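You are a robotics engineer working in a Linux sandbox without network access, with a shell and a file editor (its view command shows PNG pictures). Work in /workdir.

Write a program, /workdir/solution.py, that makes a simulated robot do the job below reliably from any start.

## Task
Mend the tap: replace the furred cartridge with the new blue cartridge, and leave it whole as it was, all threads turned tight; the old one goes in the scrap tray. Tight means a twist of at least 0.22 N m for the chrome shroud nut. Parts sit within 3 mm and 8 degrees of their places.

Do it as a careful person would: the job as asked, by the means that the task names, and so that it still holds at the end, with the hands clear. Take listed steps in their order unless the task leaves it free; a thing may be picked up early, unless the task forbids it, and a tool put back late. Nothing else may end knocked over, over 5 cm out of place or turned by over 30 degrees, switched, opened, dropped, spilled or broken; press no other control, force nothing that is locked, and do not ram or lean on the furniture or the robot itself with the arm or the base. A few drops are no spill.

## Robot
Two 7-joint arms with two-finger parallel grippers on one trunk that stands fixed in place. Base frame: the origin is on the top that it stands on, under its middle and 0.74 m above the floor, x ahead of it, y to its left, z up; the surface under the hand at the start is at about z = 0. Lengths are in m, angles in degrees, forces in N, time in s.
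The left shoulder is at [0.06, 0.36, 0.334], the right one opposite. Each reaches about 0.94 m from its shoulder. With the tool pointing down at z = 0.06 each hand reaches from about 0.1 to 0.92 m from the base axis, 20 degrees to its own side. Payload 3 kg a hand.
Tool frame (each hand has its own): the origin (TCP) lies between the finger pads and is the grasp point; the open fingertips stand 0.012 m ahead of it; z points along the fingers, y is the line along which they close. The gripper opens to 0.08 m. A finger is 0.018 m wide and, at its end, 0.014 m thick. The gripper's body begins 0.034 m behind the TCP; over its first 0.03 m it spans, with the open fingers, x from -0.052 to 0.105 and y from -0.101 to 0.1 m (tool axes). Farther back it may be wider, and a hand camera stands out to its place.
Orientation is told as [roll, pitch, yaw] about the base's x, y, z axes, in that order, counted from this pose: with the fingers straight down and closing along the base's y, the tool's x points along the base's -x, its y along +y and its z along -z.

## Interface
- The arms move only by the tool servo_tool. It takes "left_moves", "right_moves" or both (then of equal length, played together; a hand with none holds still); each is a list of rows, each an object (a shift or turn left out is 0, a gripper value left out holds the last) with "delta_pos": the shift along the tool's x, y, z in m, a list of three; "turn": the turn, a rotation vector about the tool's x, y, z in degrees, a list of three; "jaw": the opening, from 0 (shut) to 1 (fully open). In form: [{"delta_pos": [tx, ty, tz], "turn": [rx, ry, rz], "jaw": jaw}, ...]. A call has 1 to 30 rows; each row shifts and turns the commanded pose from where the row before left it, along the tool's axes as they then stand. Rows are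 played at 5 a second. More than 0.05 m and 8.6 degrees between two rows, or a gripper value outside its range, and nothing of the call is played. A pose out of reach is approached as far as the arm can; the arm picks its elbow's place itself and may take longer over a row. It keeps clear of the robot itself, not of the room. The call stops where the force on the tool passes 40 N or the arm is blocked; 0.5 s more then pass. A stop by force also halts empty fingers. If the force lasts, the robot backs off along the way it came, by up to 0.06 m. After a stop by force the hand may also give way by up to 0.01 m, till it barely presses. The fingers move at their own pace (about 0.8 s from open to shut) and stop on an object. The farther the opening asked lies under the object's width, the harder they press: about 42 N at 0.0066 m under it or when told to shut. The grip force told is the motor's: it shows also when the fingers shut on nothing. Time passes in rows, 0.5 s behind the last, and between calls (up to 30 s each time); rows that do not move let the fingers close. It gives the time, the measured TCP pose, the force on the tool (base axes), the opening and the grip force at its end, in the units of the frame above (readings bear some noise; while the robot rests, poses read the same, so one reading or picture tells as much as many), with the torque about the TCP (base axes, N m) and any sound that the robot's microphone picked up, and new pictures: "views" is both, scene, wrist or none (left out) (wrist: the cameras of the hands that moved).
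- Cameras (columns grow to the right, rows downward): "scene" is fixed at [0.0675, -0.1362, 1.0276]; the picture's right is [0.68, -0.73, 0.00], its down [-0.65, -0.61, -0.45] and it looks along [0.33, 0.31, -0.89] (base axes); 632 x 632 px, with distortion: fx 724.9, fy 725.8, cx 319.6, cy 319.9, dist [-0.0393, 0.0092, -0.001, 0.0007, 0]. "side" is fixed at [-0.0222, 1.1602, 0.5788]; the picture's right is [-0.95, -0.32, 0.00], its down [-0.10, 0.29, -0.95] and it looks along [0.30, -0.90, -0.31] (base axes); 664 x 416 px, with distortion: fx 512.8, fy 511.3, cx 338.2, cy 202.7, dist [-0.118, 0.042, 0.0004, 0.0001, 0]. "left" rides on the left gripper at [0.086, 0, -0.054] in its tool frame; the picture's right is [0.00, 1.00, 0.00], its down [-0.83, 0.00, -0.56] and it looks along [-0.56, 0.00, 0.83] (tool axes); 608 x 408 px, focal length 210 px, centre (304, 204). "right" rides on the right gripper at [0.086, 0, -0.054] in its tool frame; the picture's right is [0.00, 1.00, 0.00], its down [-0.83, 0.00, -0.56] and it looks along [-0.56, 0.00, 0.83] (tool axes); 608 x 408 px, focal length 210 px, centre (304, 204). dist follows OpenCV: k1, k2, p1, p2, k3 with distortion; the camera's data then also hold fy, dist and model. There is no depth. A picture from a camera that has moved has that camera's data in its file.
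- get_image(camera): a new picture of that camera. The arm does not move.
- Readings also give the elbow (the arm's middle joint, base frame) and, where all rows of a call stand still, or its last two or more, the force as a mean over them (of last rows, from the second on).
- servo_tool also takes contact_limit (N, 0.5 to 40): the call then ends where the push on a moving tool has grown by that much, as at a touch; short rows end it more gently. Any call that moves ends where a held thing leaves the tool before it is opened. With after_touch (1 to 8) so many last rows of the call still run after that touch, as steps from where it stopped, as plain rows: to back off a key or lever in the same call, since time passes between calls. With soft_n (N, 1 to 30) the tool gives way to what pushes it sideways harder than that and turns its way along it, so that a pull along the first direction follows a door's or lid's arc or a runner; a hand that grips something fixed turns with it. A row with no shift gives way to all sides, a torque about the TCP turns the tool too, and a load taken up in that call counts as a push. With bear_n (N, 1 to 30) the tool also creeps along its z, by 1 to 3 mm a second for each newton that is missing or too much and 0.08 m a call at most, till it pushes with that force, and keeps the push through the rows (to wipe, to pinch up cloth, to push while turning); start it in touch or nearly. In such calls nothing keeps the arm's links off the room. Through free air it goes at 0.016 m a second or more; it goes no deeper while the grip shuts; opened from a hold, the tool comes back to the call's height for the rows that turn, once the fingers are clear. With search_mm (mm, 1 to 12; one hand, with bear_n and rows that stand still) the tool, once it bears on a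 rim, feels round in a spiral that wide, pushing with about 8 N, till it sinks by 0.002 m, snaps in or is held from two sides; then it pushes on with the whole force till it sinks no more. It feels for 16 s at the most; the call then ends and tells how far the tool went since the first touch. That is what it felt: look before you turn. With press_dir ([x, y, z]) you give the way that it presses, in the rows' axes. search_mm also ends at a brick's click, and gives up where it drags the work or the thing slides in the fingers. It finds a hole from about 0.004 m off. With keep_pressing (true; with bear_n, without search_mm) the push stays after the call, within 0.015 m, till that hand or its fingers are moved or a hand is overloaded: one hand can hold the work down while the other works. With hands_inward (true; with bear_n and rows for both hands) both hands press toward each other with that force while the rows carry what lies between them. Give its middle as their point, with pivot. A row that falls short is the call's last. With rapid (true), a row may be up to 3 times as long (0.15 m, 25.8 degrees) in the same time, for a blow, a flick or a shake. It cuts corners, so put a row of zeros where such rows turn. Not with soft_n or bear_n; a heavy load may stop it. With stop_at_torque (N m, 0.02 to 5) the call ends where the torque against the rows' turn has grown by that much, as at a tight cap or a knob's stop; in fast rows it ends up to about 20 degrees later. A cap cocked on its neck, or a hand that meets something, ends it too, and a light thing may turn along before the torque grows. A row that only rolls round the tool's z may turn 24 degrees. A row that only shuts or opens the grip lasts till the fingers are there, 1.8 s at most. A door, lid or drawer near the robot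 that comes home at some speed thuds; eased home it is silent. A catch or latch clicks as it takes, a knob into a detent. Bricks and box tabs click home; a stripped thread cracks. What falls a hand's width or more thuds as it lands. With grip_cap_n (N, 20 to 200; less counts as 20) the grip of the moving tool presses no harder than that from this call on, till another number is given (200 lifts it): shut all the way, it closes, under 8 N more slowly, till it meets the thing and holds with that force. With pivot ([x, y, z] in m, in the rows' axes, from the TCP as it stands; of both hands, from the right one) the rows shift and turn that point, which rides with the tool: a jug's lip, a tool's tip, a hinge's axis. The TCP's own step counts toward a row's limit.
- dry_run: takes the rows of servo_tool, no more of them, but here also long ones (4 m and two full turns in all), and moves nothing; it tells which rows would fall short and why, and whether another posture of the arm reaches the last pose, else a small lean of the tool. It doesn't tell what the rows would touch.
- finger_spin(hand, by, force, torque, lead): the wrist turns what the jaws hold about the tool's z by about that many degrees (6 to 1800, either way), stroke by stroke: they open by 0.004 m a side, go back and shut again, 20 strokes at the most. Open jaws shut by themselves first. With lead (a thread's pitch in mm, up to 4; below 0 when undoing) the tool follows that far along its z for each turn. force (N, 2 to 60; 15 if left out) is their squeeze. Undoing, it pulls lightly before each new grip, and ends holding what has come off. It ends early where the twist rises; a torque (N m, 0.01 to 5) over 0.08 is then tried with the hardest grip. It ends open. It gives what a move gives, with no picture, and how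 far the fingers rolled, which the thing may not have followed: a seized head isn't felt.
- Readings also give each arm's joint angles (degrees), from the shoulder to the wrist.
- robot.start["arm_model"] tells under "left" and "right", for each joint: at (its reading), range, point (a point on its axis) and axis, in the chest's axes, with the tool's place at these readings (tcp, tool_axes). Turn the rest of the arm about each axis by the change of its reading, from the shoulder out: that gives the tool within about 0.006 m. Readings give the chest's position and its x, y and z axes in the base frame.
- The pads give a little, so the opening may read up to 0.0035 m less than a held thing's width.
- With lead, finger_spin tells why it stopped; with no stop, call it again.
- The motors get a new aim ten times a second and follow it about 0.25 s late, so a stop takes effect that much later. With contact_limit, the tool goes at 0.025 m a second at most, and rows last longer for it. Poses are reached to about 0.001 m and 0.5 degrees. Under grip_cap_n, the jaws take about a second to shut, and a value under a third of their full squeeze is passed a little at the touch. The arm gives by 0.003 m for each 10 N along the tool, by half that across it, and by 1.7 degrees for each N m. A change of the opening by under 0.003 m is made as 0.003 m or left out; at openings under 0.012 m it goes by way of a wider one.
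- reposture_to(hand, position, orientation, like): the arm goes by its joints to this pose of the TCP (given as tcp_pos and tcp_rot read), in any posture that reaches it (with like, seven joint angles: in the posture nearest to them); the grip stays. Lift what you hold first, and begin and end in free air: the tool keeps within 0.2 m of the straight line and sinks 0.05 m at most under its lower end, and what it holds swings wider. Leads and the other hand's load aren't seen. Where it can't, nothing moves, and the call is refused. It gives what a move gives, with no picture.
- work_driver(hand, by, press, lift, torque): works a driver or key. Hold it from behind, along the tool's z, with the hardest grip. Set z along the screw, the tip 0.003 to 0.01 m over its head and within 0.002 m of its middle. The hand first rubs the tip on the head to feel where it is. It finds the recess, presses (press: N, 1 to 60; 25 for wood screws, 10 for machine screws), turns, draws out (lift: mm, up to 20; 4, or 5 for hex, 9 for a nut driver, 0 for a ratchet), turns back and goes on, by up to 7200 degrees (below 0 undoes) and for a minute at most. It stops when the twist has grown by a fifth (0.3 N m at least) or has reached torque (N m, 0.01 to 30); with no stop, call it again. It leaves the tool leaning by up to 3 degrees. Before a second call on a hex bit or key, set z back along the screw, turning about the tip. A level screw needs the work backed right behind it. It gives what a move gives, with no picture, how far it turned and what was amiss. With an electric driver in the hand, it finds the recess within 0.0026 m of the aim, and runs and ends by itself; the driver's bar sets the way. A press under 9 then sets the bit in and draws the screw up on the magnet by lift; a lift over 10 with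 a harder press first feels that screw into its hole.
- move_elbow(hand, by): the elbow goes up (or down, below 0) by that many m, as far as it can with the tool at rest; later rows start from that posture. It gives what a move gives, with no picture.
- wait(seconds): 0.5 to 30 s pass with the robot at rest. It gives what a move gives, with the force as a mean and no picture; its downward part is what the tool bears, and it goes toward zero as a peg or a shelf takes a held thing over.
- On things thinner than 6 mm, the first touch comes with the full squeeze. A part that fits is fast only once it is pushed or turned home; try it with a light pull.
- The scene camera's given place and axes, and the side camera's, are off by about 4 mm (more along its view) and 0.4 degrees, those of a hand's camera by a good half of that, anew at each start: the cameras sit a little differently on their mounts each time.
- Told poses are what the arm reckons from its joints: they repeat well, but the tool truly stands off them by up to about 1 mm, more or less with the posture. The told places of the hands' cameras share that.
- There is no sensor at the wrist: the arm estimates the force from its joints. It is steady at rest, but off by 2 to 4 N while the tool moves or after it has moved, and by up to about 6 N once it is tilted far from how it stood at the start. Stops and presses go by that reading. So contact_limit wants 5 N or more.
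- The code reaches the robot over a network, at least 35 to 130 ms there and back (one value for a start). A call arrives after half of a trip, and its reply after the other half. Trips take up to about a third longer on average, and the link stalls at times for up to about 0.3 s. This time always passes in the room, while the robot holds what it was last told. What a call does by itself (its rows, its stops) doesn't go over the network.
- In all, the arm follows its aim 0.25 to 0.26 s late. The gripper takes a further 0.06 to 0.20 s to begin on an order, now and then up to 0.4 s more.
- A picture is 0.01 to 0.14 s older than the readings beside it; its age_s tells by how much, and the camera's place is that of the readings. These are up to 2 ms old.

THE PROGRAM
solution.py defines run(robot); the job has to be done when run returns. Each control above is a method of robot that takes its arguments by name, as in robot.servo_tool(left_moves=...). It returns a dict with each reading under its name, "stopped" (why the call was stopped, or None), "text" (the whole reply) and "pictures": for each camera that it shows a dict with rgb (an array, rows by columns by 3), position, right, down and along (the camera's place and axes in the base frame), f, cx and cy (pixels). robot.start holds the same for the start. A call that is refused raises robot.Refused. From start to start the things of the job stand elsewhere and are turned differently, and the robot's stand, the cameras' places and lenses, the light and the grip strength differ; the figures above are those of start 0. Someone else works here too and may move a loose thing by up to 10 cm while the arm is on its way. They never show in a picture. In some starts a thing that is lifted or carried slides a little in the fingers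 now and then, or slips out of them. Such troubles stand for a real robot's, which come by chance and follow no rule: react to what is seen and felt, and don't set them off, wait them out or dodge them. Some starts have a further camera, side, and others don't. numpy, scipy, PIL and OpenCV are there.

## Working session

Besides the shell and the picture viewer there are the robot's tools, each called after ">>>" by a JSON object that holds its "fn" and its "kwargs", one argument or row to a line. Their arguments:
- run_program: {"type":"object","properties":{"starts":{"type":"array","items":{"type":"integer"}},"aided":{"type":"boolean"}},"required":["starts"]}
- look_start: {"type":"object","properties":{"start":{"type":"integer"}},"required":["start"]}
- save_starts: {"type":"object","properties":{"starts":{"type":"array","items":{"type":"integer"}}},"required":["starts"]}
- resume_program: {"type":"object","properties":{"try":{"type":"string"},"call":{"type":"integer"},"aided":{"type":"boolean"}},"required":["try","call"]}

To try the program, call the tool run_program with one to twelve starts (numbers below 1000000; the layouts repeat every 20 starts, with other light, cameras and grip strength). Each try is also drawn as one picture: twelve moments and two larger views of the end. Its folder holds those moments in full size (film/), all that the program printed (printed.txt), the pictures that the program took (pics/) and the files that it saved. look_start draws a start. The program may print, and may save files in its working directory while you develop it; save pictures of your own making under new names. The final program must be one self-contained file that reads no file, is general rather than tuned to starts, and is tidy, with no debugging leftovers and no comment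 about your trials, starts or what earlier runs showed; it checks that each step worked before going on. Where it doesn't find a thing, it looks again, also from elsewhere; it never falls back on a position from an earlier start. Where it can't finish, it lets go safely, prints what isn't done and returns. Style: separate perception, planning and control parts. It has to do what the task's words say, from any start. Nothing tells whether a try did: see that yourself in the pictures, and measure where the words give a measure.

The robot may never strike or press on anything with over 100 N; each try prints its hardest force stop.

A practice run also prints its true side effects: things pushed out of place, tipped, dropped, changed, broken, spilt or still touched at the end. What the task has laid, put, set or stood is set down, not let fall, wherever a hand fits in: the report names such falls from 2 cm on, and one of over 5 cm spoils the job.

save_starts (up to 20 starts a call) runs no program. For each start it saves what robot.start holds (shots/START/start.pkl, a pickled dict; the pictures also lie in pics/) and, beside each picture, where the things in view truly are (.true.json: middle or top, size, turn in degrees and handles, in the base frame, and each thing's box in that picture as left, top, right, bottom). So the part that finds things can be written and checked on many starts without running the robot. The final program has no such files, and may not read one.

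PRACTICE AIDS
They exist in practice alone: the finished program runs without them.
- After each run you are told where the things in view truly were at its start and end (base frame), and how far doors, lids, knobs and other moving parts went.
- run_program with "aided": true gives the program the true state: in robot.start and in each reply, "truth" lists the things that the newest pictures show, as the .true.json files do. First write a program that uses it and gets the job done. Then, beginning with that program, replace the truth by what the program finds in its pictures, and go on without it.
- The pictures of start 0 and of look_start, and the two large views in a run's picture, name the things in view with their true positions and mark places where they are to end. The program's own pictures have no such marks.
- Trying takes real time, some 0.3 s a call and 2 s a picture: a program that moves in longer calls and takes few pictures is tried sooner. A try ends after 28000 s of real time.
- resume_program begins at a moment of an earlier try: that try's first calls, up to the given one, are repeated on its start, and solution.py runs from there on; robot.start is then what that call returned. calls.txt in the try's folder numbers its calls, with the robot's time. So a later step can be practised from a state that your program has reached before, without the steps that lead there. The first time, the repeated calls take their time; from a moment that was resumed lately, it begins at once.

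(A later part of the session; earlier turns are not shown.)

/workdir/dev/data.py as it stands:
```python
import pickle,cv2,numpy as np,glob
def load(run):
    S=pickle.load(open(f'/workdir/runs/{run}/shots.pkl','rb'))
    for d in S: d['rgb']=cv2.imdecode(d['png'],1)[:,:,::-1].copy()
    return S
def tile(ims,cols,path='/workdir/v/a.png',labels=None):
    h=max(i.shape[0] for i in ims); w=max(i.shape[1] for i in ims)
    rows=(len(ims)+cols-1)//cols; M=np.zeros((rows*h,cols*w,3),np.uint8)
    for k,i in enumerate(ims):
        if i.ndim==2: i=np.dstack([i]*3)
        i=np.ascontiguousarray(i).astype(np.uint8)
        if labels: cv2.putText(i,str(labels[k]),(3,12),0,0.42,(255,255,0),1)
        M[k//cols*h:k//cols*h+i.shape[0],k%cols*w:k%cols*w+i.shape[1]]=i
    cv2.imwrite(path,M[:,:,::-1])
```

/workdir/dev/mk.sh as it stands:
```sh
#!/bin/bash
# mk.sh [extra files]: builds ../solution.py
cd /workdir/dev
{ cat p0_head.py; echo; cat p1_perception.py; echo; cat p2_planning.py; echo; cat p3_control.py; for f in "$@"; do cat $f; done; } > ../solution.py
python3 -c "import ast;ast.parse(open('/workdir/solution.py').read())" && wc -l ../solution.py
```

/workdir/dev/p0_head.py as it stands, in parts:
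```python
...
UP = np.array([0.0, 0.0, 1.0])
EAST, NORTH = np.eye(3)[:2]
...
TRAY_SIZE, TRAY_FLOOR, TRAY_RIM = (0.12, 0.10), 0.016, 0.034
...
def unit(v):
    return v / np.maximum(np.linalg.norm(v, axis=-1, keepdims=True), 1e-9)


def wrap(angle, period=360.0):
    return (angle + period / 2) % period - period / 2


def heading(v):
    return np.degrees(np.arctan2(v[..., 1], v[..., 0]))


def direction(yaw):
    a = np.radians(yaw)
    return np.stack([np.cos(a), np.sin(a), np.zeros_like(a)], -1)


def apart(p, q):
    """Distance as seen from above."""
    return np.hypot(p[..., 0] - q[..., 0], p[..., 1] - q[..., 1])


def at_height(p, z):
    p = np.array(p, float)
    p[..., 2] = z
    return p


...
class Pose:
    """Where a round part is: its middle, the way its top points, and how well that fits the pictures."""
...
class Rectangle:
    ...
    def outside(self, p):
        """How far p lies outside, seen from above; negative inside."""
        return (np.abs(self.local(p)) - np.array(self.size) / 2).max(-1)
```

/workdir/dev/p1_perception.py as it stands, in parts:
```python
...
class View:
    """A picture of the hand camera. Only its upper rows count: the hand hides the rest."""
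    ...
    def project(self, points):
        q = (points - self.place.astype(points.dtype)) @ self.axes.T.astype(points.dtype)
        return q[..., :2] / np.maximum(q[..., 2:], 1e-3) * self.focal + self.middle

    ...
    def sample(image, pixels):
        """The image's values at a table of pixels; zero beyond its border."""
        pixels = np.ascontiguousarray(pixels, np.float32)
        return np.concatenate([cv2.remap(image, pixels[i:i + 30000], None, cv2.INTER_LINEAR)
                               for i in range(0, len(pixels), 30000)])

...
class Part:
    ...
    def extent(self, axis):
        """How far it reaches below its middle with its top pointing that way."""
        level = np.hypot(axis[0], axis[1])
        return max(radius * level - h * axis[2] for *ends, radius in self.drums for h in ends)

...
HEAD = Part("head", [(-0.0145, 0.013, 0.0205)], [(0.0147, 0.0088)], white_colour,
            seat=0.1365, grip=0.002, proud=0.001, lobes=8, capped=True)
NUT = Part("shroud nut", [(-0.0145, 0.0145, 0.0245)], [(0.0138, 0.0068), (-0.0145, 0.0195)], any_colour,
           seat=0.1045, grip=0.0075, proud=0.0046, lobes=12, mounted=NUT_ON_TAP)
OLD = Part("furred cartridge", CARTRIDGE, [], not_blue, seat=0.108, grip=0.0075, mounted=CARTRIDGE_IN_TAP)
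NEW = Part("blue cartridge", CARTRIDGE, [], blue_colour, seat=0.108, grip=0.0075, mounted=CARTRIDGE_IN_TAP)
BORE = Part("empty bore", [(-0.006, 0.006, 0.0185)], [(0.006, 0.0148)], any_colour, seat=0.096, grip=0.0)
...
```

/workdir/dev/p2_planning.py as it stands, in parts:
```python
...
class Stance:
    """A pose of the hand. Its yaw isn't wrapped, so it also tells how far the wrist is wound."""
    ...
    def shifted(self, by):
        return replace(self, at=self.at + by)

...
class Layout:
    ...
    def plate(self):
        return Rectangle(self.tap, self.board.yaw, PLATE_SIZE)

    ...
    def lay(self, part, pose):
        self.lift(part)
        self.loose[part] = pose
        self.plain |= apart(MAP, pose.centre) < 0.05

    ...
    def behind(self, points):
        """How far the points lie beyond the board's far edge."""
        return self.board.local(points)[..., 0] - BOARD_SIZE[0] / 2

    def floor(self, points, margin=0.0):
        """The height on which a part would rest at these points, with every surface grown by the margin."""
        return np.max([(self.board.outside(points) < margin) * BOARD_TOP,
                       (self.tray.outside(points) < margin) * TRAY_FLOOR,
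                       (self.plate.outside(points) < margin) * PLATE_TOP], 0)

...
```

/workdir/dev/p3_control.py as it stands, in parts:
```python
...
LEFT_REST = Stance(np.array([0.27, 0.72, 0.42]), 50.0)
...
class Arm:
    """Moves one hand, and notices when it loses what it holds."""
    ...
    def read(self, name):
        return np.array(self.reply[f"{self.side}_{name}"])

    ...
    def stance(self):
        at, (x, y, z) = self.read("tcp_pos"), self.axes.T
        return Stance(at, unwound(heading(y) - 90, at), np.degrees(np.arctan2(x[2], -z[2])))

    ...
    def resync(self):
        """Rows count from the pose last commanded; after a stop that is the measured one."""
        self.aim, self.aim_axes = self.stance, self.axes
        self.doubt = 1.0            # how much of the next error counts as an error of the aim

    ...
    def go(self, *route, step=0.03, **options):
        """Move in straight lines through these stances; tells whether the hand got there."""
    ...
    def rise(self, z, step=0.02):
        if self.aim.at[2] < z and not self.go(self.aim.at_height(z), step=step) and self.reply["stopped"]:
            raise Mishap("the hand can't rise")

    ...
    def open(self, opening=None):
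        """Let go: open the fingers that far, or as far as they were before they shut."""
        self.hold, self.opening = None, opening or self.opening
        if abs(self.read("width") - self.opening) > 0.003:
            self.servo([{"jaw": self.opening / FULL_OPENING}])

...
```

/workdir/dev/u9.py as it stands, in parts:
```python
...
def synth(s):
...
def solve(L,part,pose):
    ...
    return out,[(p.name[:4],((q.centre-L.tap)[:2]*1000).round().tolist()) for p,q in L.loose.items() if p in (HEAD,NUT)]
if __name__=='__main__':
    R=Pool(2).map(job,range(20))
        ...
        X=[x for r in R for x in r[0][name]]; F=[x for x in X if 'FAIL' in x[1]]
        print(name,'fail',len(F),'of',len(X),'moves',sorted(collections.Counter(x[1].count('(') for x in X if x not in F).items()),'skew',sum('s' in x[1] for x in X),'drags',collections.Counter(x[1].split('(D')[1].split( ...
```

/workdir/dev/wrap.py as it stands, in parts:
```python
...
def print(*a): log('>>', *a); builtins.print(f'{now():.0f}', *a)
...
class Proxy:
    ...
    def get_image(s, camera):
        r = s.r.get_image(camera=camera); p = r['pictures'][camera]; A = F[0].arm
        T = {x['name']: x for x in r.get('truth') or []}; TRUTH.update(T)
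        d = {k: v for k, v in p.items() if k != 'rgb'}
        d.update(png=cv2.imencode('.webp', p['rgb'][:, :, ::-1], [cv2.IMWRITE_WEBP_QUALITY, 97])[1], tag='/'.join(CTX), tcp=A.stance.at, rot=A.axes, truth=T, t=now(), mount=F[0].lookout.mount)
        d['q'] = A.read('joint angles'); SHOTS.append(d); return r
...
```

View /workdir/v/a.png

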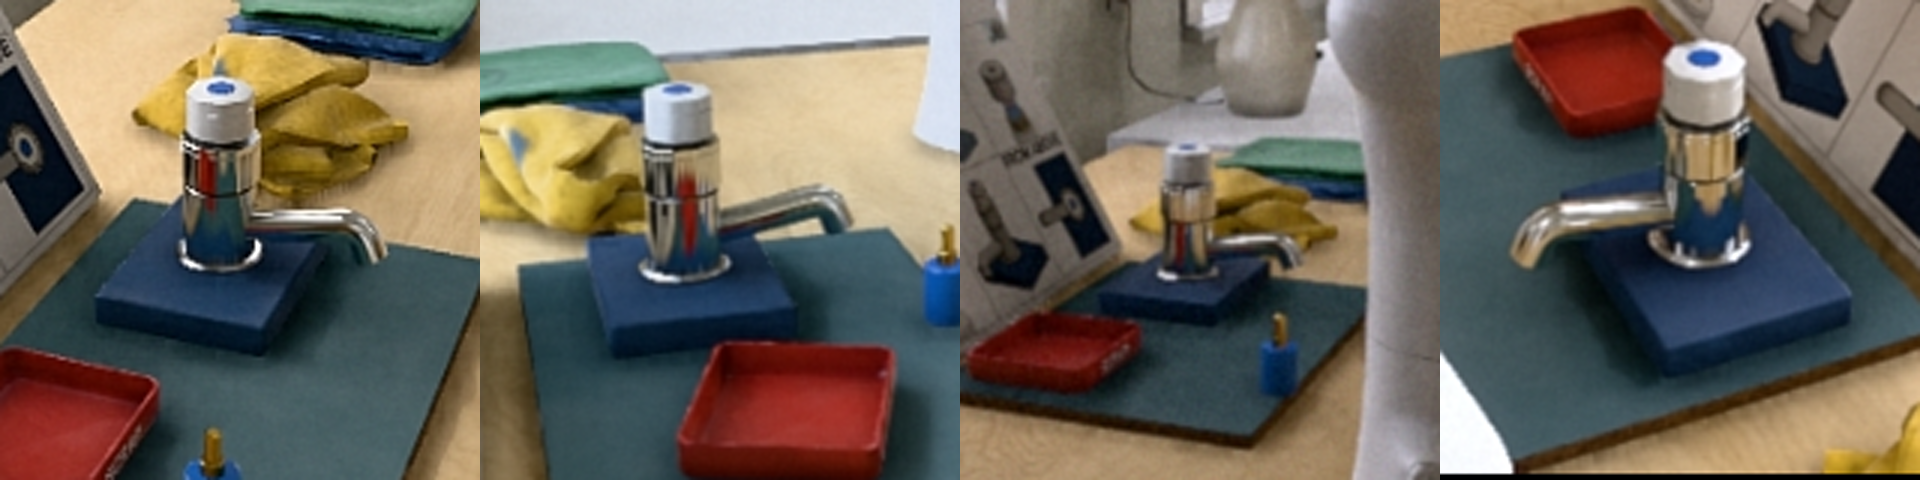

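```bash
cd /workdir/dev; cat > u23.py <<'E'
# parts fallen next to the tap
import sys
ARGS=sys.argv[:]; 
from u9 import *
import u9
CASES={'HEAD90':(HEAD,90),'HEAD0':(HEAD,0),'HEAD180':(HEAD,180),'NUT90':(NUT,90),'NUT0':(NUT,0),'NUT180':(NUT,180),'NEW90':(NEW,90)}
def valid(L,part,pose):
    e1=unit(np.cross(pose.axis,[0.3,0.5,0.81])); e2=np.cross(pose.axis,e1); a=np.radians(np.arange(0,360,20))[:,None]
    P=np.concatenate([pose.centre+h*pose.axis+r*(np.cos(a)*e1+np.sin(a)*e2) for lo,hi,r in part.drums for h in np.linspace(lo,hi,5)])
    d=P-L.tap; f=L.floor(pose.centre)
    if (apart(P,L.tap)<0.0245).any() or ((apart(P,L.tap)<0.03)&(P[:,2]<0.036)).any(): return False
    sp=(d[:,0]<0)&(d[:,0]>-0.108)&(np.abs(d[:,1])<0.01)&(P[:,2]>0.052+np.minimum(-d[:,0]-0.025,0.05)*0.2)
    if sp.any() or (P[:,2]<L.floor(P)-0.0015).any() or ((L.tray.outside(P)<0)&(P[:,2]<TRAY_RIM)).any(): return False
    if abs(L.plate.outside(pose.centre))<0.008 or abs(L.board.outside(pose.centre))<0.008 or L.behind(P).max()>0.02: return False
    return all(apart(pose.centre,q.centre)>0.06 for o,q in L.loose.items() if o is not part)
def job(s):
    L=synth(s); rng=np.random.default_rng(s); out={}
    for name in ARGS[2:] or CASES:
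        part,lean=CASES[name]; home=L.loose[part]; plain=L.plain.copy(); out[name]=[]
        L.stack=[BORE]+{HEAD:[OLD,NUT],NUT:[OLD],NEW:[]}[part]
        for k in range(int(ARGS[1])):
            while True:
                p=L.tap+rng.uniform(0.035,0.11)*direction(180+rng.normal()*70)
                ax=Rotation.from_euler('yz',[lean,rng.uniform(0,360)],degrees=True).apply(UP)
                pose=Pose(at_height(p,L.floor(p)+part.extent(ax)),ax)
                if valid(L,part,pose): break
            t0=time.process_time(); x=solve(L,part,pose); out[name].append((s,x,time.process_time()-t0,(p-L.tap)[:2]*1000,heading(ax)))
            L.lay(part,home); L.plain=plain.copy()
    return out
if __name__=='__main__':
    R=Pool(2).map(job,range(20)); pickle.dump(R,open('/tmp/u23.pkl','wb'))
    for name in R[0]:
        X=[x for r in R for x in r[name]]; F=[x for x in X if 'FAIL' in x[1]]
        print(name,'fail',len(F),'of',len(X),'moves',sorted(collections.Counter(x[1].count('(') for x in X if 'FAIL' not in x[1]).items()),'skew',sum('s' in x[1] for x in X),'rakes',sum('D' in x[1] for x in X),'cpu max',round(max(x[2] for x in X)),' '.join(f'{x[0]}:{x[1]}'.replace('FAIL','').replace('. ',',').replace(' ','').replace('.','') for x in F[:14]))
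E
time ./py u23.py 3
```

```text
HEAD90 fail 40 of 60 moves [(1, 3), (2, 10), (3, 5), (4, 2)] skew 9 rakes 11 cpu max 2 0:[-82,13]h15g0 0:[-96,26]h-97g0 1:[1,-56]h-7g0 1:[72,79]h-165g0 2:[-44,33]h-67g0 2:[-29,-40]h99g0 3:[-85,21]h1g0 4:[-103,22]h-9g0 4:[-94,-17]h-46g0 4:[-73,-21]h172g0 5:[-10,-55]h138g0 5:[-104,-36]h84g0 6:[43,-62]h133g0 6:[-87,-31]h38g0
HEAD0 fail 39 of 60 moves [(1, 12), (2, 8), (3, 1)] skew 0 rakes 11 cpu max 3 0:[-17,-55]h0g0 0:[-81,-9]h0g0 1:[-79,7]h0g0 1:[-100,2]h0g0 1:[-102,-33]h0g0 2:[-34,-48]h0g0 2:[-95,-25]h0g0 3:[-89,27]h0g0 4:[44,45]h0g0 4:[45,57]h0g0 5:[-98,10]h0g0 5:[-88,-2]h0g0 6:[-91,-42]h0g0 6:[-46,-41]h0g0
HEAD180 fail 35 of 60 moves [(2, 19), (3, 6)] skew 0 rakes 6 cpu max 6 0:[-84,22]h49g0 0:[-86,-23]h112g0 1:[-96,13]h-122g0 1:[-82,-35]h155g0 1:[-99,15]h-68g0 2:(D-200)[-62,-55]h-50g0 2:[-22,-60]h-147g0 2:[-87,31]h71g0 3:[23,46]h-123g0 4:[-77,-17]h-25g0 4:[-20,-47]h-83g0 5:[-83,2]h-73g0 6:[-31,-40]h-4g0 6:[-100,-25]h-168g0
NUT90 fail 33 of 60 moves [(1, 2), (2, 14), (3, 10), (4, 1)] skew 11 rakes 14 cpu max 2 0:[2,-50]h131g0 1:[-87,-4]h135g0 1:[-45,-43]h132g0 2:[-81,-7]h-23g0 2:[-79,-36]h15g0 3:[-92,6]h37g0 3:[-96,-23]h173g0 4:[-100,16]h-94g0 6:[-38,-40]h75g0 7:[-25,-62]h5g0 8:[-33,43]h134g0 8:[36,-55]h25g0 9:[-85,28]h136g0 9:[-47,-39]h146g0
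NUT0 fail 43 of 60 moves [(1, 7), (2, 9), (3, 1)] skew 0 rakes 11 cpu max 1 0:[41,-53]h0g0 0:[-80,-68]h0g0 1:[-87,-1]h0g0 1:[-108,0]h0g0 2:[-94,-22]h0g0 3:[-97,26]h0g0 3:[-87,-37]h0g0 4:[-33,-56]h0g0 4:[-96,-11]h0g0 4:[30,53]h0g0 5:[37,47]h0g0 5:[-92,-31]h0g0 6:[-88,28]h0g0 6:[36,59]h0g0
NUT180 fail 43 of 60 moves [(2, 11), (3, 6)] skew 0 rakes 5 cpu max 2 0:(D-200)[-66,-55]h-25g0 0:[-89,-22]h-26g0 1:[-26,-63]h172g0 2:[-43,-53]h-63g0 2:[-81,71]h-42g0 3:[29,49]h-54g0 3:[-86,35]h7g0 4:[-97,7]h-90g0 4:[-47,-43]h24g0 5:[-91,-41]h161g0 6:[-82,-45]h15g0 6:(D500)[-59,60]h-55g0 6:[-87,-24]h138g0 8:[-105,14]h-66g0
NEW90 fail 38 of 60 moves [(1, 1), (2, 16), (3, 1), (4, 4)] skew 16 rakes 7 cpu max 11 0:[7,-39]h24g0 0:[-9,-60]h-12g0 0:[-77,-7]h87g0 1:[18,41]h-158g0 1:[-38,41]h90g0 1:[-82,34]h48g0 2:[32,91]h-12g0 2:[-82,-28]h87g0 4:[-96,-33]h115g0 4:[-93,55]h30g0 5:[-37,-35]h-41g0 6:[-71,73]h22g0 6:[-77,-38]h-50g0 7:[-95,4]h-172g0
real	3m14.151s
user	6m4.191s
sys	0m13.218s
```

```bash
cd /workdir/dev; ls; ls ../runs | head -30; cat > /tmp/b.py <<'E'
from off import *
ims=[cv2.imread(f'/workdir/shots/{s}/pics/000_side.png')[:,:,::-1] for s in (0,1,2,3,5,8)]
tile(ims,3)
E
./py /tmp/b.py && echo ok
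```

```text
b1.py
b2.py
base1.py
data.py
drop.py
dry.pkl
e1.py
e10.py
e11.py
e12.py
e13.py
e14.py
e15.py
e2.py
e3.py
e4.py
e5.py
e6.py
e7.py
e8.py
e9.py
ed.py
first_views.pkl
fit0.py
lg.sh
lib0.py
mk.sh
mont.py
mounts.pkl
off.py
p0_head.py
p1_perception.py
p2_planning.py
p3_control.py
per.py
py
res.sh
stop1.py
sumlog.py
t1.py
t2.py
t3.py
t4.py
t5.py
t6.py
t7.py
t8.py
u1.py
u10.py
u11.py
u12.py
u13.py
u14.py
u15.py
u2.py
u20.py
u21.py
u22.py
u23.py
u3.py
u4.py
u5.py
u6.py
u7.py
u8.py
u9.py
view.py
wrap.py
x1.py
x2.py
x3.py
x4.py
x5.py
x6.py
x7.py
x8.py
002_start0
003_start0
004_start0
005_start0
006_start0
007_start0
008_start0
009_start0
010_start0
011_start0
012_start0
013_start0
014_start1
015_start1
016_start1
016_start2
016_start3
017_start4
017_start5
017_start6
017_start7
017_start8
017_start9
018_start10
019_start5
020_start11
021_start0
022_start0
023_start11
023_start19
ok
```

View /workdir/v/a.png

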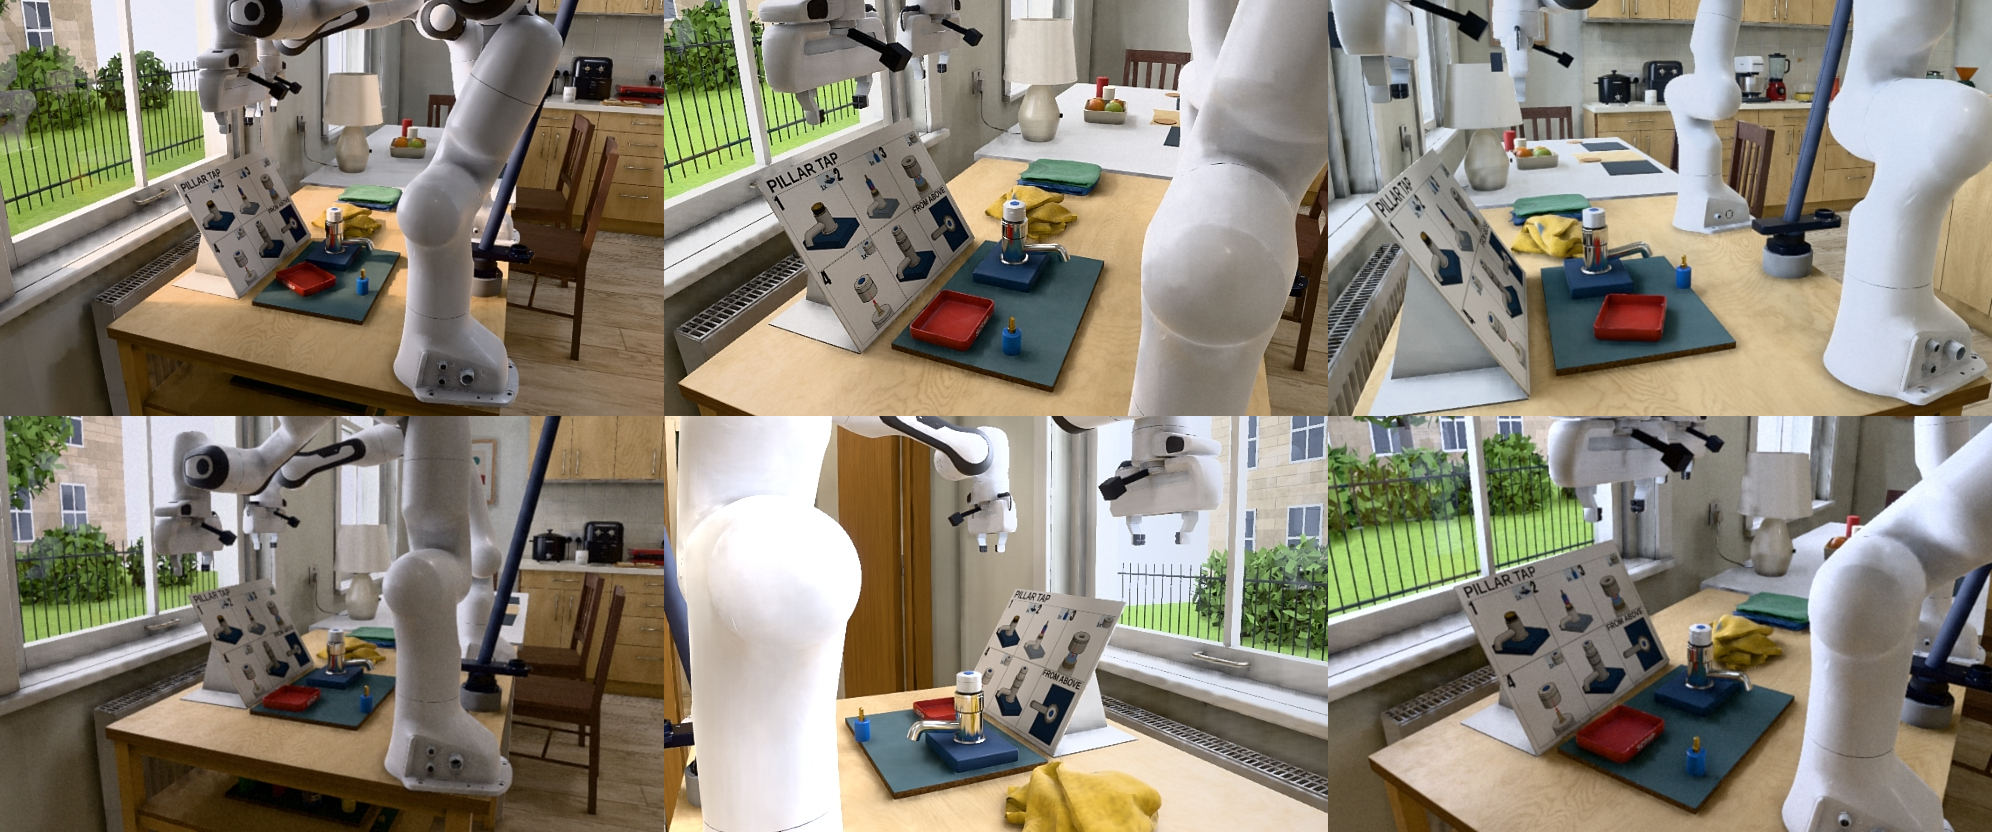

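```bash
cd /workdir/dev; head -c 1500 x3.py; echo ------; grep -l "camera='left'\|camera=\"left\"" *.py; for r in ../runs/0{0,1}*; do echo $r $(ls $r/pics | grep -c "left.png") $(ls $r/pics | grep -c "side.png"); done
```

```text
np.set_printoptions(precision=3, suppress=True, linewidth=200)
def run(robot):
    A=Arm(robot,'right')
    def show(t): print(t,A.read('joint angles'),A.read('elbow'),A.read('tcp_pos'),[l[:200] for l in A.reply['text'].split('\n') if not l.startswith(('left_', 'right_', 'chest', 't:'))])
    show('start')
    for by in (0.3,0.3):
        A.reply=robot.move_elbow(hand='right',by=by); show(f'elbow {by}')
    q=A.read('joint angles'); like=q.copy(); like[0]+=like[2]; like[2]=0; like[4]=0
    A.reply=robot.reposture_to(hand='right',position=A.read('tcp_pos').tolist(),orientation=A.read('tcp_rot').tolist(),like=like.tolist()); show('reposture')
------
../runs/002_start0 0 0
../runs/003_start0 0 0
../runs/004_start0 0 0
../runs/005_start0 0 0
../runs/006_start0 0 0
../runs/007_start0 0 0
../runs/008_start0 0 0
../runs/009_start0 0 0
../runs/010_start0 0 0
../runs/011_start0 0 0
../runs/012_start0 0 0
../runs/013_start0 0 0
../runs/014_start1 0 0
../runs/015_start1 0 0
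../runs/016_start1 0 0
../runs/016_start2 0 0
../runs/016_start3 0 0
../runs/017_start4 0 0
../runs/017_start5 0 0
../runs/017_start6 0 0
../runs/017_start7 0 0
../runs/017_start8 0 0
../runs/017_start9 0 0
../runs/018_start10 0 0
../runs/019_start5 0 0ls: cannot access '../runs/002_start0/pics': No such file or directory
ls: cannot access '../runs/002_start0/pics': No such file or directory
ls: cannot access '../runs/003_start0/pics': No such file or directory
ls: cannot access '../runs/003_start0/pics': No such file or directory
ls: cannot access '../runs/004_start0/pics': No such file or directory
ls: cannot access '../runs/004_start0/pics': No such file or directory
ls: cannot access '../runs/005_start0/pics': No such file or directory
ls: cannot access '../runs/005_start0/pics': No such file or directory
ls: cannot access '../runs/006_start0/pics': No such file or directory
ls: cannot access '../runs/006_start0/pics': No such file or directory
ls: cannot access '../runs/007_start0/pics': No such file or directory
ls: cannot access '../runs/007_start0/pics': No such file or directory
ls: cannot access '../runs/008_start0/pics': No such file or directory
ls: cannot access '../runs/008_start0/pics': No such file or directory
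ls: cannot access '../runs/009_start0/pics': No such file or directory
ls: cannot access '../runs/009_start0/pics': No such file or directory
ls: cannot access '../runs/010_start0/pics': No such file or directory
ls: cannot access '../runs/010_start0/pics': No such file or directory
ls: cannot access '../runs/011_start0/pics': No such file or directory
ls: cannot access '../runs/011_start0/pics': No such file or directory
ls: cannot access '../runs/012_start0/pics': No such file or directory
ls: cannot access '../runs/012_start0/pics': No such file or directory
ls: cannot access '../runs/013_start0/pics': No such file or directory
ls: cannot access '../runs/013_start0/pics': No such file or directory
ls: cannot access '../runs/014_start1/pics': No such file or directory
ls: cannot access '../runs/014_start1/pics': No such file or directory
ls: cannot access '../runs/015_start1/pics': No such file or directory
ls: cannot access '../runs/015_start1/pics': No such file or directory
ls: cannot access '../runs/016_start1/pics': No such file or directory
ls: cannot access '../runs/016_start1/pics': No such file or directory
ls: cannot access '../runs/016_start2/pics': No such file or directory
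ls: cannot access '../runs/016_start2/pics': No such file or directory
ls: cannot access '../runs/016_start3/pics': No such file or directory
ls: cannot access '../runs/016_start3/pics': No such file or directory
ls: cannot access '../runs/017_start4/pics': No such file or directory
ls: cannot access '../runs/017_start4/pics': No such file or directory
ls: cannot access '../runs/017_start5/pics': No such file or directory
ls: cannot access '../runs/017_start5/pics': No such file or directory
ls: cannot access '../runs/017_start6/pics': No such file or directory
ls: cannot access '../runs/017_start6/pics': No such file or directory
ls: cannot access '../runs/017_start7/pics': No such file or directory
ls: cannot access '../runs/017_start7/pics': No such file or directory
ls: cannot access '../runs/017_start8/pics': No such file or directory
ls: cannot access '../runs/017_start8/pics': No such file or directory
ls: cannot access '../runs/017_start9/pics': No such file or directory
ls: cannot access '../runs/017_start9/pics': No such file or directory
ls: cannot access '../runs/018_start10/pics': No such file or directory
ls: cannot access '../runs/018_start10/pics': No such file or directory
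ls: cannot access '../runs/019_start5/pics': No such file or directory
ls: cannot access '../runs/019_start5/pics': No such file or directory
```

```bash
cd /workdir/dev; cat > x9.py <<'E'

import pickle
def run(robot):
    A=Arm(robot,'right'); L=Arm(robot,'left'); out=[]
    L.rise(0.42); A.rise(0.38); L.go(Stance(np.array([0.3,0.42,0.42]),-90.+0,0))
    L.go(Stance(np.array([0.27,0.45,0.3]),-90.,-45))
    p=robot.get_image(camera='left')['pictures']['left']; eye=np.array(p['position']); print(eye,p['along'],L.stance)
    at=np.array([0.27,0.08,0.22])
    for yaw,tilt in ((0,0),(45,0),(90,0),(180,0),(90,-40),(90,50)):
        print(A.go(Stance(at,yaw,tilt)),A.stance)
        out.append((A.stance.at,A.axes,robot.get_image(camera='left')['pictures']['left'],A.read('width')))
    pickle.dump(out,open('hand.pkl','wb'))
E
./mk.sh x9.py
```

```text
1578 ../solution.py
```

>>> {"fn": "run_program", "kwargs": {
  "starts": [1],
  "aided": true
}}

```text
start 1: the program crashed; ended at 6 s after 4 calls; force stops 0; side effects: none; picture: runs/044_start1/film.png
truly, at the start (base frame, m): blue cartridge middle [0.305, 0.202, 0.042], turned -149.0 degrees; chrome shroud nut middle [0.385, -0.03, 0.104], turned -90.0 degrees; white tap head middle [0.385, -0.03, 0.137], turned -90.0 degrees; scrap top [0.415, 0.175, 0.016], turned -90.0 degrees; pillar tap leaflet middle [0.614, 0.073, 0.133], turned -91.0 degrees; scrap tray middle [0.415, 0.175, 0.023], turned -90.0 degrees; yellow t-shirt middle [0.437, -0.295, 0.022], its own corners (two of the hem, then the upper outer ends) [[0.387, -0.318, 0.003], [0.441, -0.289, 0.002], [0.469, -0.357, 0.001], [0.393, -0.18, 0.002]], the middle of its top edge [0.482, -0.26, 0.002], 22% lying open; pillar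 tap body middle [0.357, -0.03, 0.057], turned -90.0 degrees
truly, at the end (base frame, m): blue cartridge middle [0.305, 0.202, 0.042], turned -149.0 degrees; chrome shroud nut middle [0.385, -0.03, 0.104], turned -90.0 degrees; white tap head middle [0.385, -0.03, 0.137], turned -90.0 degrees; scrap top [0.415, 0.175, 0.016], turned -90.0 degrees; pillar tap leaflet middle [0.614, 0.073, 0.133], turned -91.0 degrees; yellow t-shirt middle [0.437, -0.295, 0.022], its own corners (two of the hem, then the upper outer ends) [[0.387, -0.318, 0.003], [0.441, -0.289, 0.002], [0.469, -0.357, 0.001], [0.393, -0.18, 0.002]], the middle of its top edge [0.482, -0.26, 0.002], 22% lying open; pillar tap body middle [0.357, -0.03, 0.057], turned -90.0 degrees
Traceback (most recent call last):
  File "solution.py", line 935, in servo
    self.reply = self.robot.servo_tool(**{f"{self.side}_moves": rows[first:first + 30]}, **options)
                 ~~~~~~~~~~~~~~~~~~~~~^^^^^^^^^^^^^^^^^^^^^^^^^^^^^^^^^^^^^^^^^^^^^^^^^^^^^^^^^^^^^
Refused: row 1 steps farther than a row can; nothing moved

The above exception was the direct cause of the following exception:

Traceback (most recent call last):
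  File "solution.py", line 1572, in run
    L.go(Stance(np.array([0.27,0.45,0.3]),-90.,-45))
    ~~~~^^^^^^^^^^^^^^^^^^^^^^^^^^^^^^^^^^^^^^^^^^^^
  File "solution.py", line 964, in go
    if not self.servo(self.rows(route, step, 7.5), **options):
           ~~~~~~~~~~^^^^^^^^^^^^^^^^^^^^^^^^^^^^^^^^^^^^^^^^
  File "solution.py", line 938, in servo
    raise Mishap(f"a move was refused ({refusal})") from refusal
<run_path>.Mishap: a move was refused (row 1 steps farther than a row can; nothing moved)
```

```bash
cd /workdir/dev; cat > x9.py <<'E'

import pickle
def run(robot):
    global unwound
    A=Arm(robot,'right'); L=Arm(robot,'left'); out=[]
    keep=unwound; unwound=lambda y,p: wrap(y)
    L.rise(0.42); A.rise(0.38); L.go(Stance(np.array([0.35,0.42,0.42]),-90.+0,0))
    L.go(Stance(np.array([0.35,0.36,0.36]),-90.,-35))
    unwound=keep
    p=robot.get_image(camera='left')['pictures']['left']; eye=np.array(p['position']); print(eye,p['along'],L.stance)
    at=np.array([0.3,0.1,0.3])
    for yaw,tilt in ((0,0),(45,0),(90,0),(180,0),(180,-30),(180,30)):
        print(A.go(Stance(at,yaw,tilt)),A.stance)
        out.append((A.stance.at,A.axes,robot.get_image(camera='left')['pictures']['left'],robot.get_image(camera='side')['pictures']['side']))
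    pickle.dump(out,open('hand.pkl','wb'))
E
./mk.sh x9.py
```

```text
1581 ../solution.py
```

>>> {"fn": "run_program", "kwargs": {
  "starts": [1],
  "aided": true
}}

```text
start 1: the program ran to its end; ended at 26 s after 23 calls; force stops 0; side effects: none; picture: runs/045_start1/film.png
truly, at the start (base frame, m): blue cartridge middle [0.305, 0.202, 0.042], turned -149.0 degrees; chrome shroud nut middle [0.385, -0.03, 0.104], turned -90.0 degrees; white tap head middle [0.385, -0.03, 0.137], turned -90.0 degrees; scrap top [0.415, 0.175, 0.016], turned -90.0 degrees; pillar tap leaflet middle [0.614, 0.073, 0.133], turned -91.0 degrees; scrap tray middle [0.415, 0.175, 0.023], turned -90.0 degrees; yellow t-shirt middle [0.437, -0.295, 0.022], its own corners (two of the hem, then the upper outer ends) [[0.387, -0.318, 0.003], [0.441, -0.289, 0.002], [0.469, -0.357, 0.001], [0.393, -0.18, 0.002]], the middle of its top edge [0.482, -0.26, 0.002], 22% lying open; pillar tap body middle [0.357, -0.03, 0.057], turned -90.0 degrees
truly, at the end (base frame, m): blue cartridge middle [0.305, 0.202, 0.042], turned -149.0 degrees; chrome shroud nut middle [0.385, -0.03, 0.104], turned -90.0 degrees; white tap head middle [0.385, -0.03, 0.137], turned -90.0 degrees; scrap top [0.415, 0.175, 0.016], turned -90.0 degrees; tap parts board middle [0.355, 0.065, 0.006], turned -90.0 degrees; pillar tap body middle [0.357, -0.03, 0.057], turned -90.0 degrees; scrap tray middle [0.415, 0.175, 0.023], turned -90.0 degrees; pillar tap leaflet middle [0.614, 0.073, 0.133], turned -91.0 degrees
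[0.3502 0.4617 0.356 ] [-0.0056 -0.9331 -0.3595] Stance(at=array([0.3503, 0.3605, 0.3598]), yaw=np.float64(269.8287848746714), tilt=np.float64(-34.80036807233774))
True Stance(at=array([0.2995, 0.1011, 0.3001]), yaw=np.float64(0.10000000000000853), tilt=np.float64(-7.016709298534876e-15))
True Stance(at=array([0.3002, 0.1005, 0.3004]), yaw=np.float64(44.89982546698619), tilt=np.float64(0.10000015230858689))
True Stance(at=array([0.3   , 0.1006, 0.3002]), yaw=np.float64(89.89965093290908), tilt=np.float64(0.10000060923668841))
True Stance(at=array([0.3002, 0.0996, 0.3003]), yaw=np.float64(180.1), tilt=np.float64(0.299999999999993))
True Stance(at=array([0.3006, 0.1003, 0.3007]), yaw=np.float64(180.15000003807722), tilt=np.float64(-30.00003778752033))
True Stance(at=array([0.3008, 0.1005, 0.3007]), yaw=np.float64(179.69818589676385), tilt=np.float64(29.700600919903792))
```

```bash
cd /workdir/dev; cat > /tmp/b.py <<'E'
from off import *
H=pickle.load(open('/workdir/runs/045_start1/hand.pkl','rb'))
ims=[]
for k,(at,R,p,sd) in enumerate(H[:4]):
    if k==1: continue
    v=View(p,np.zeros(6)); v.rgb=np.float32(p['rgb'])
    # resample on a tool plane: (x,z) for yaw 0/180, (y,z) for yaw 90
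    a=0 if k!=2 else 1
    u=np.arange(-0.14,0.14,0.0005); w=np.arange(-0.24,0.03,0.0005)
    for depth in ([0.0,0.09] if k!=2 else [0.0]):
        e=R[:,1-a]; e=e*np.sign(e@(v.place-at))
        P=at+u[None,:,None]*R[:,a]+w[:,None,None]*R[:,2]+depth*e
        im=v.sample(v.rgb,v.project(P)).astype(np.uint8).copy()
        for x in np.arange(-0.14,0.14,0.02):
            i=int(round((x+0.14)/0.0005)); im[::4,i]=(255,0,0); cv2.putText(im,f'{x*1000:.0f}',(i+2,535),0,0.35,(255,255,0))
        for z in np.arange(-0.24,0.03,0.02):
            j=int(round((z+0.24)/0.0005)); im[j,::4]=(255,0,0); cv2.putText(im,f'{z*1000:.0f}',(0,j+10),0,0.35,(255,255,0))
        ims.append(im)
ims.append(H[1][2]['rgb'])
tile(ims,3)
E
./py /tmp/b.py && echo ok
```

```text
Traceback (most recent call last):
  File "/tmp/b.py", line 15, in <module>
    i=int(round((x+0.14)/0.0005)); im[::4,i]=(255,0,0); cv2.putText(im,f'{x*1000:.0f}',(i+2,535),0,0.35,(255,255,0))
                                   ~~^^^^^^^
IndexError: index 560 is out of bounds for axis 1 with size 560
```

```bash
cd /workdir/dev; sed -i 's/np.arange(-0.14,0.14,0.02)/np.arange(-0.14,0.13,0.02)/' /tmp/b.py; ./py /tmp/b.py && echo ok
```

```text
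ok
```

View /workdir/v/a.png

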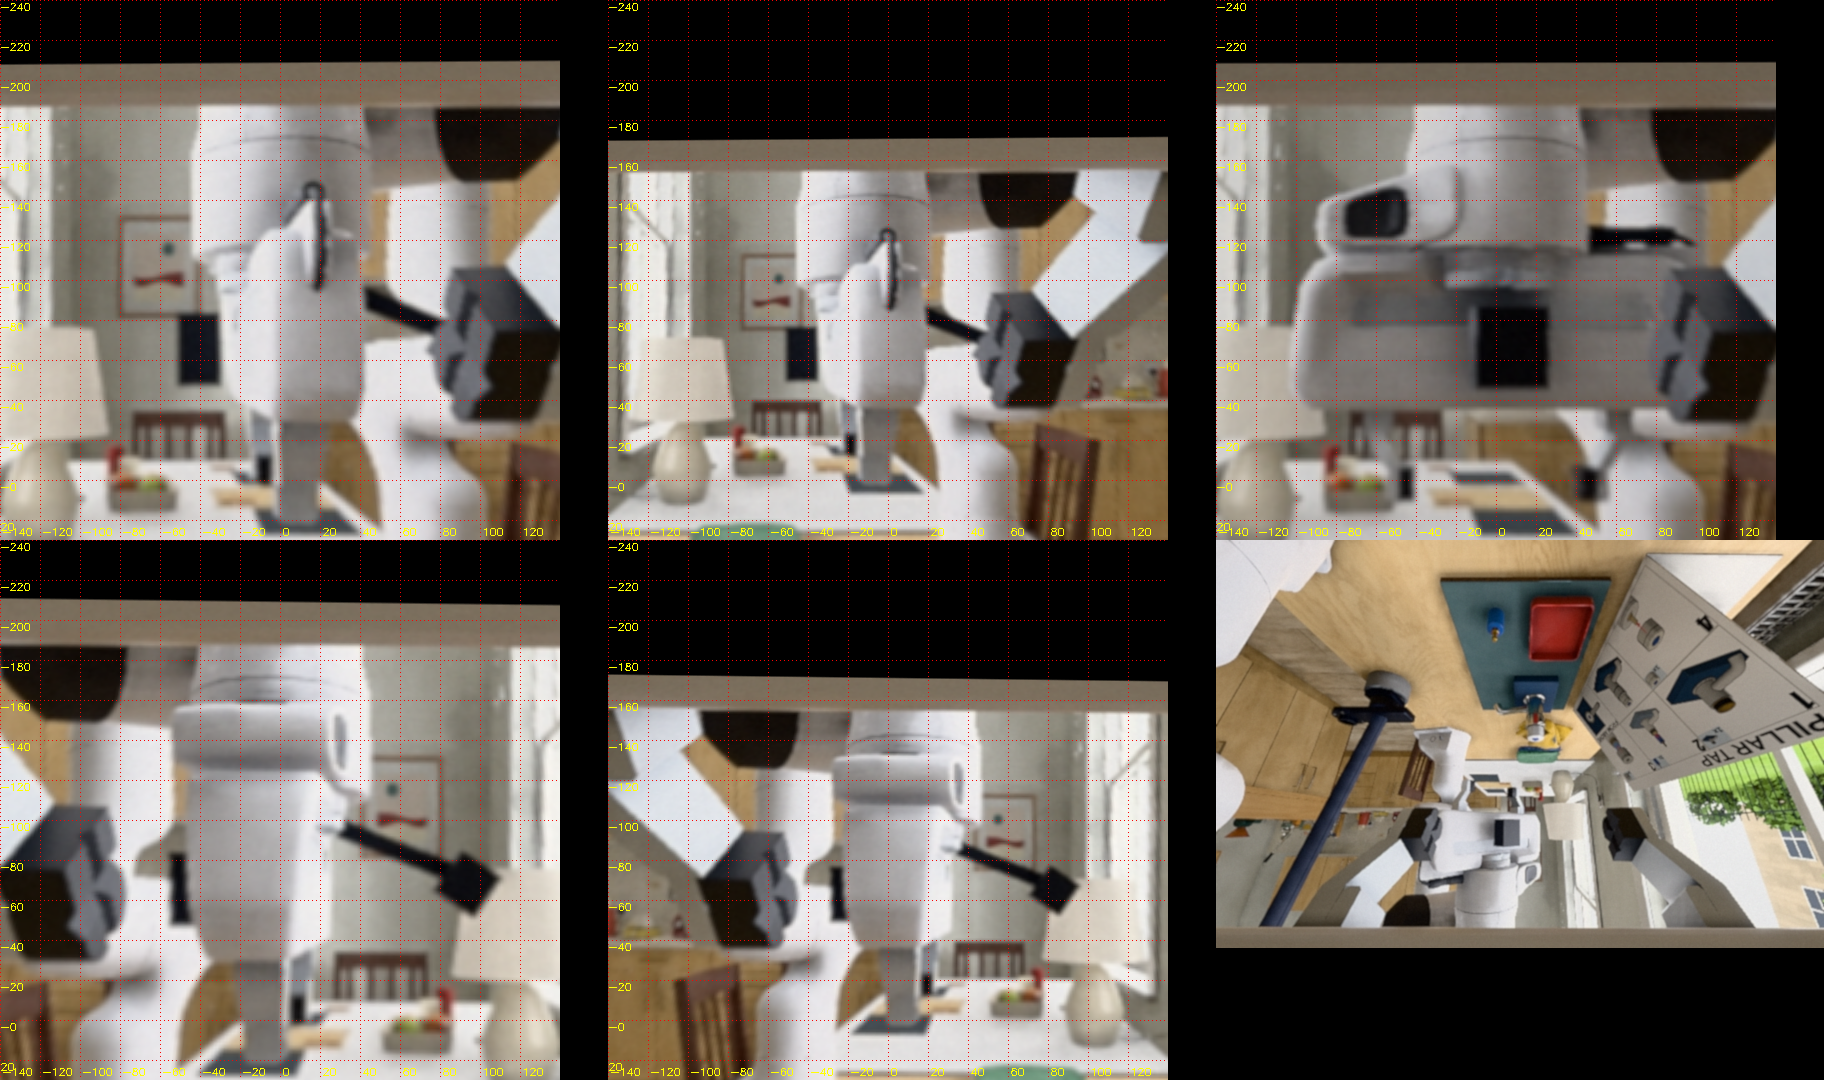

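```bash
cd /workdir/dev; cat > x9.py <<'E'

def run(robot):
    A=Arm(robot,'right'); L=Arm(robot,'left')
    L.rise(0.42); A.rise(0.38); L.go(LEFT_REST)
    tap=np.array([0.385,-0.03,0.0]); A.open(0.01)
    def probe(start,goal):
        A.go(A.aim.at_height(0.22)); A.go(start.at_height(0.22),start); A.resync()
        ok=A.go(goal,step=0.002,contact_limit=6); p=A.stance.at
        A.go(start,step=0.01); return ok,p
    for side in (-1,1):
        for off,z in ((0.045,0.108),(0.045,0.09),(0.045,0.055),(0.075,0.09),(0.075,0.055),(0.095,0.09),(0.03,0.09)):
            s=Stance(tap+[-off,side*(0.085 if off>0.04 else 0.14),z],90.); ok,p=probe(s,s.shifted(-side*(0.05 if off>0.04 else 0.105)*NORTH))
            print('side',side,'y',off,'top at tool z',round(z-0.151,3),'free' if ok else 'touch','half thickness',round(abs(p[1]-tap[1])-0.021,4))
    for dx,dy in ((0.07,0),(0.095,0),(0,0.09),(0,0.06),(0.04,0.09),(0.05,-0.035)):
        s=Stance(tap+[-dx,dy,0.135],90.); ok,p=probe(s,s.at_height(0.085))
        print('down y',dx,'x',dy,'free' if ok else 'touch','tool z',round(p[2]-0.151,4))
    A.rise(0.25)
E
./mk.sh x9.py
```

```text
1583 ../solution.py
```

>>> {"fn": "run_program", "kwargs": {
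  "starts": [1],
  "aided": true
}}

```text
start 1: the program ran to its end; ended at 238 s after 86 calls; force stops 0; side effects: none; picture: runs/046_start1/film.png
truly, at the start (base frame, m): blue cartridge middle [0.305, 0.202, 0.042], turned -149.0 degrees; chrome shroud nut middle [0.385, -0.03, 0.104], turned -90.0 degrees; white tap head middle [0.385, -0.03, 0.137], turned -90.0 degrees; scrap top [0.415, 0.175, 0.016], turned -90.0 degrees; pillar tap leaflet middle [0.614, 0.073, 0.133], turned -91.0 degrees; scrap tray middle [0.415, 0.175, 0.023], turned -90.0 degrees; yellow t-shirt middle [0.437, -0.295, 0.022], its own corners (two of the hem, then the upper outer ends) [[0.387, -0.318, 0.003], [0.441, -0.289, 0.002], [0.469, -0.357, 0.001], [0.393, -0.18, 0.002]], the middle of its top edge [0.482, -0.26, 0.002], 22% lying open; pillar tap body middle [0.357, -0.03, 0.057], turned -90.0 degrees
truly, at the end (base frame, m): blue cartridge middle [0.305, 0.202, 0.042], turned -149.0 degrees; chrome shroud nut middle [0.385, -0.03, 0.104], turned -90.0 degrees; white tap head middle [0.385, -0.03, 0.137], turned -90.0 degrees; scrap top [0.415, 0.175, 0.016], turned -90.0 degrees; pillar tap body middle [0.357, -0.03, 0.057], turned -90.0 degrees; tap parts board middle [0.355, 0.065, 0.006], turned -90.0 degrees; yellow t-shirt middle [0.437, -0.295, 0.022], its own corners (two of the hem, then the upper outer ends) [[0.387, -0.318, 0.003], [0.441, -0.289, 0.002], [0.469, -0.357, 0.001], [0.393, -0.18, 0.002]], the middle of its top edge [0.482, -0.26, 0.002], 22% lying open; scrap tray middle [0.415, 0.175, 0.023], turned -90.0 degrees; pillar tap leaflet middle [0.614, 0.073, 0.133], turned -91.0 degrees
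side -1 y 0.045 top at tool z -0.043 touch half thickness 0.0178
side -1 y 0.045 top at tool z -0.061 touch half thickness 0.0183
side -1 y 0.045 top at tool z -0.096 touch half thickness 0.0264
side -1 y 0.075 top at tool z -0.061 touch half thickness 0.0193
side -1 y 0.075 top at tool z -0.096 touch half thickness 0.027
side -1 y 0.095 top at tool z -0.061 touch half thickness 0.0205
side -1 y 0.03 top at tool z -0.061 touch half thickness 0.0446
side 1 y 0.045 top at tool z -0.043 touch half thickness 0.0181
side 1 y 0.045 top at tool z -0.061 touch half thickness 0.0192
side 1 y 0.045 top at tool z -0.096 touch half thickness 0.0244
side 1 y 0.075 top at tool z -0.061 touch half thickness 0.0192
side 1 y 0.075 top at tool z -0.096 touch half thickness 0.027
side 1 y 0.095 top at tool z -0.061 touch half thickness 0.02
side 1 y 0.03 top at tool z -0.061 touch half thickness 0.0817
down y 0.07 x 0 touch tool z -0.0344
down y 0.095 x 0 touch tool z -0.0347
down y 0 x 0.09 touch tool z -0.0501
down y 0 x 0.06 touch tool z -0.0616
down y 0.04 x 0.09 free tool z -0.0659
down y 0.05 x -0.035 touch tool z -0.0373
```

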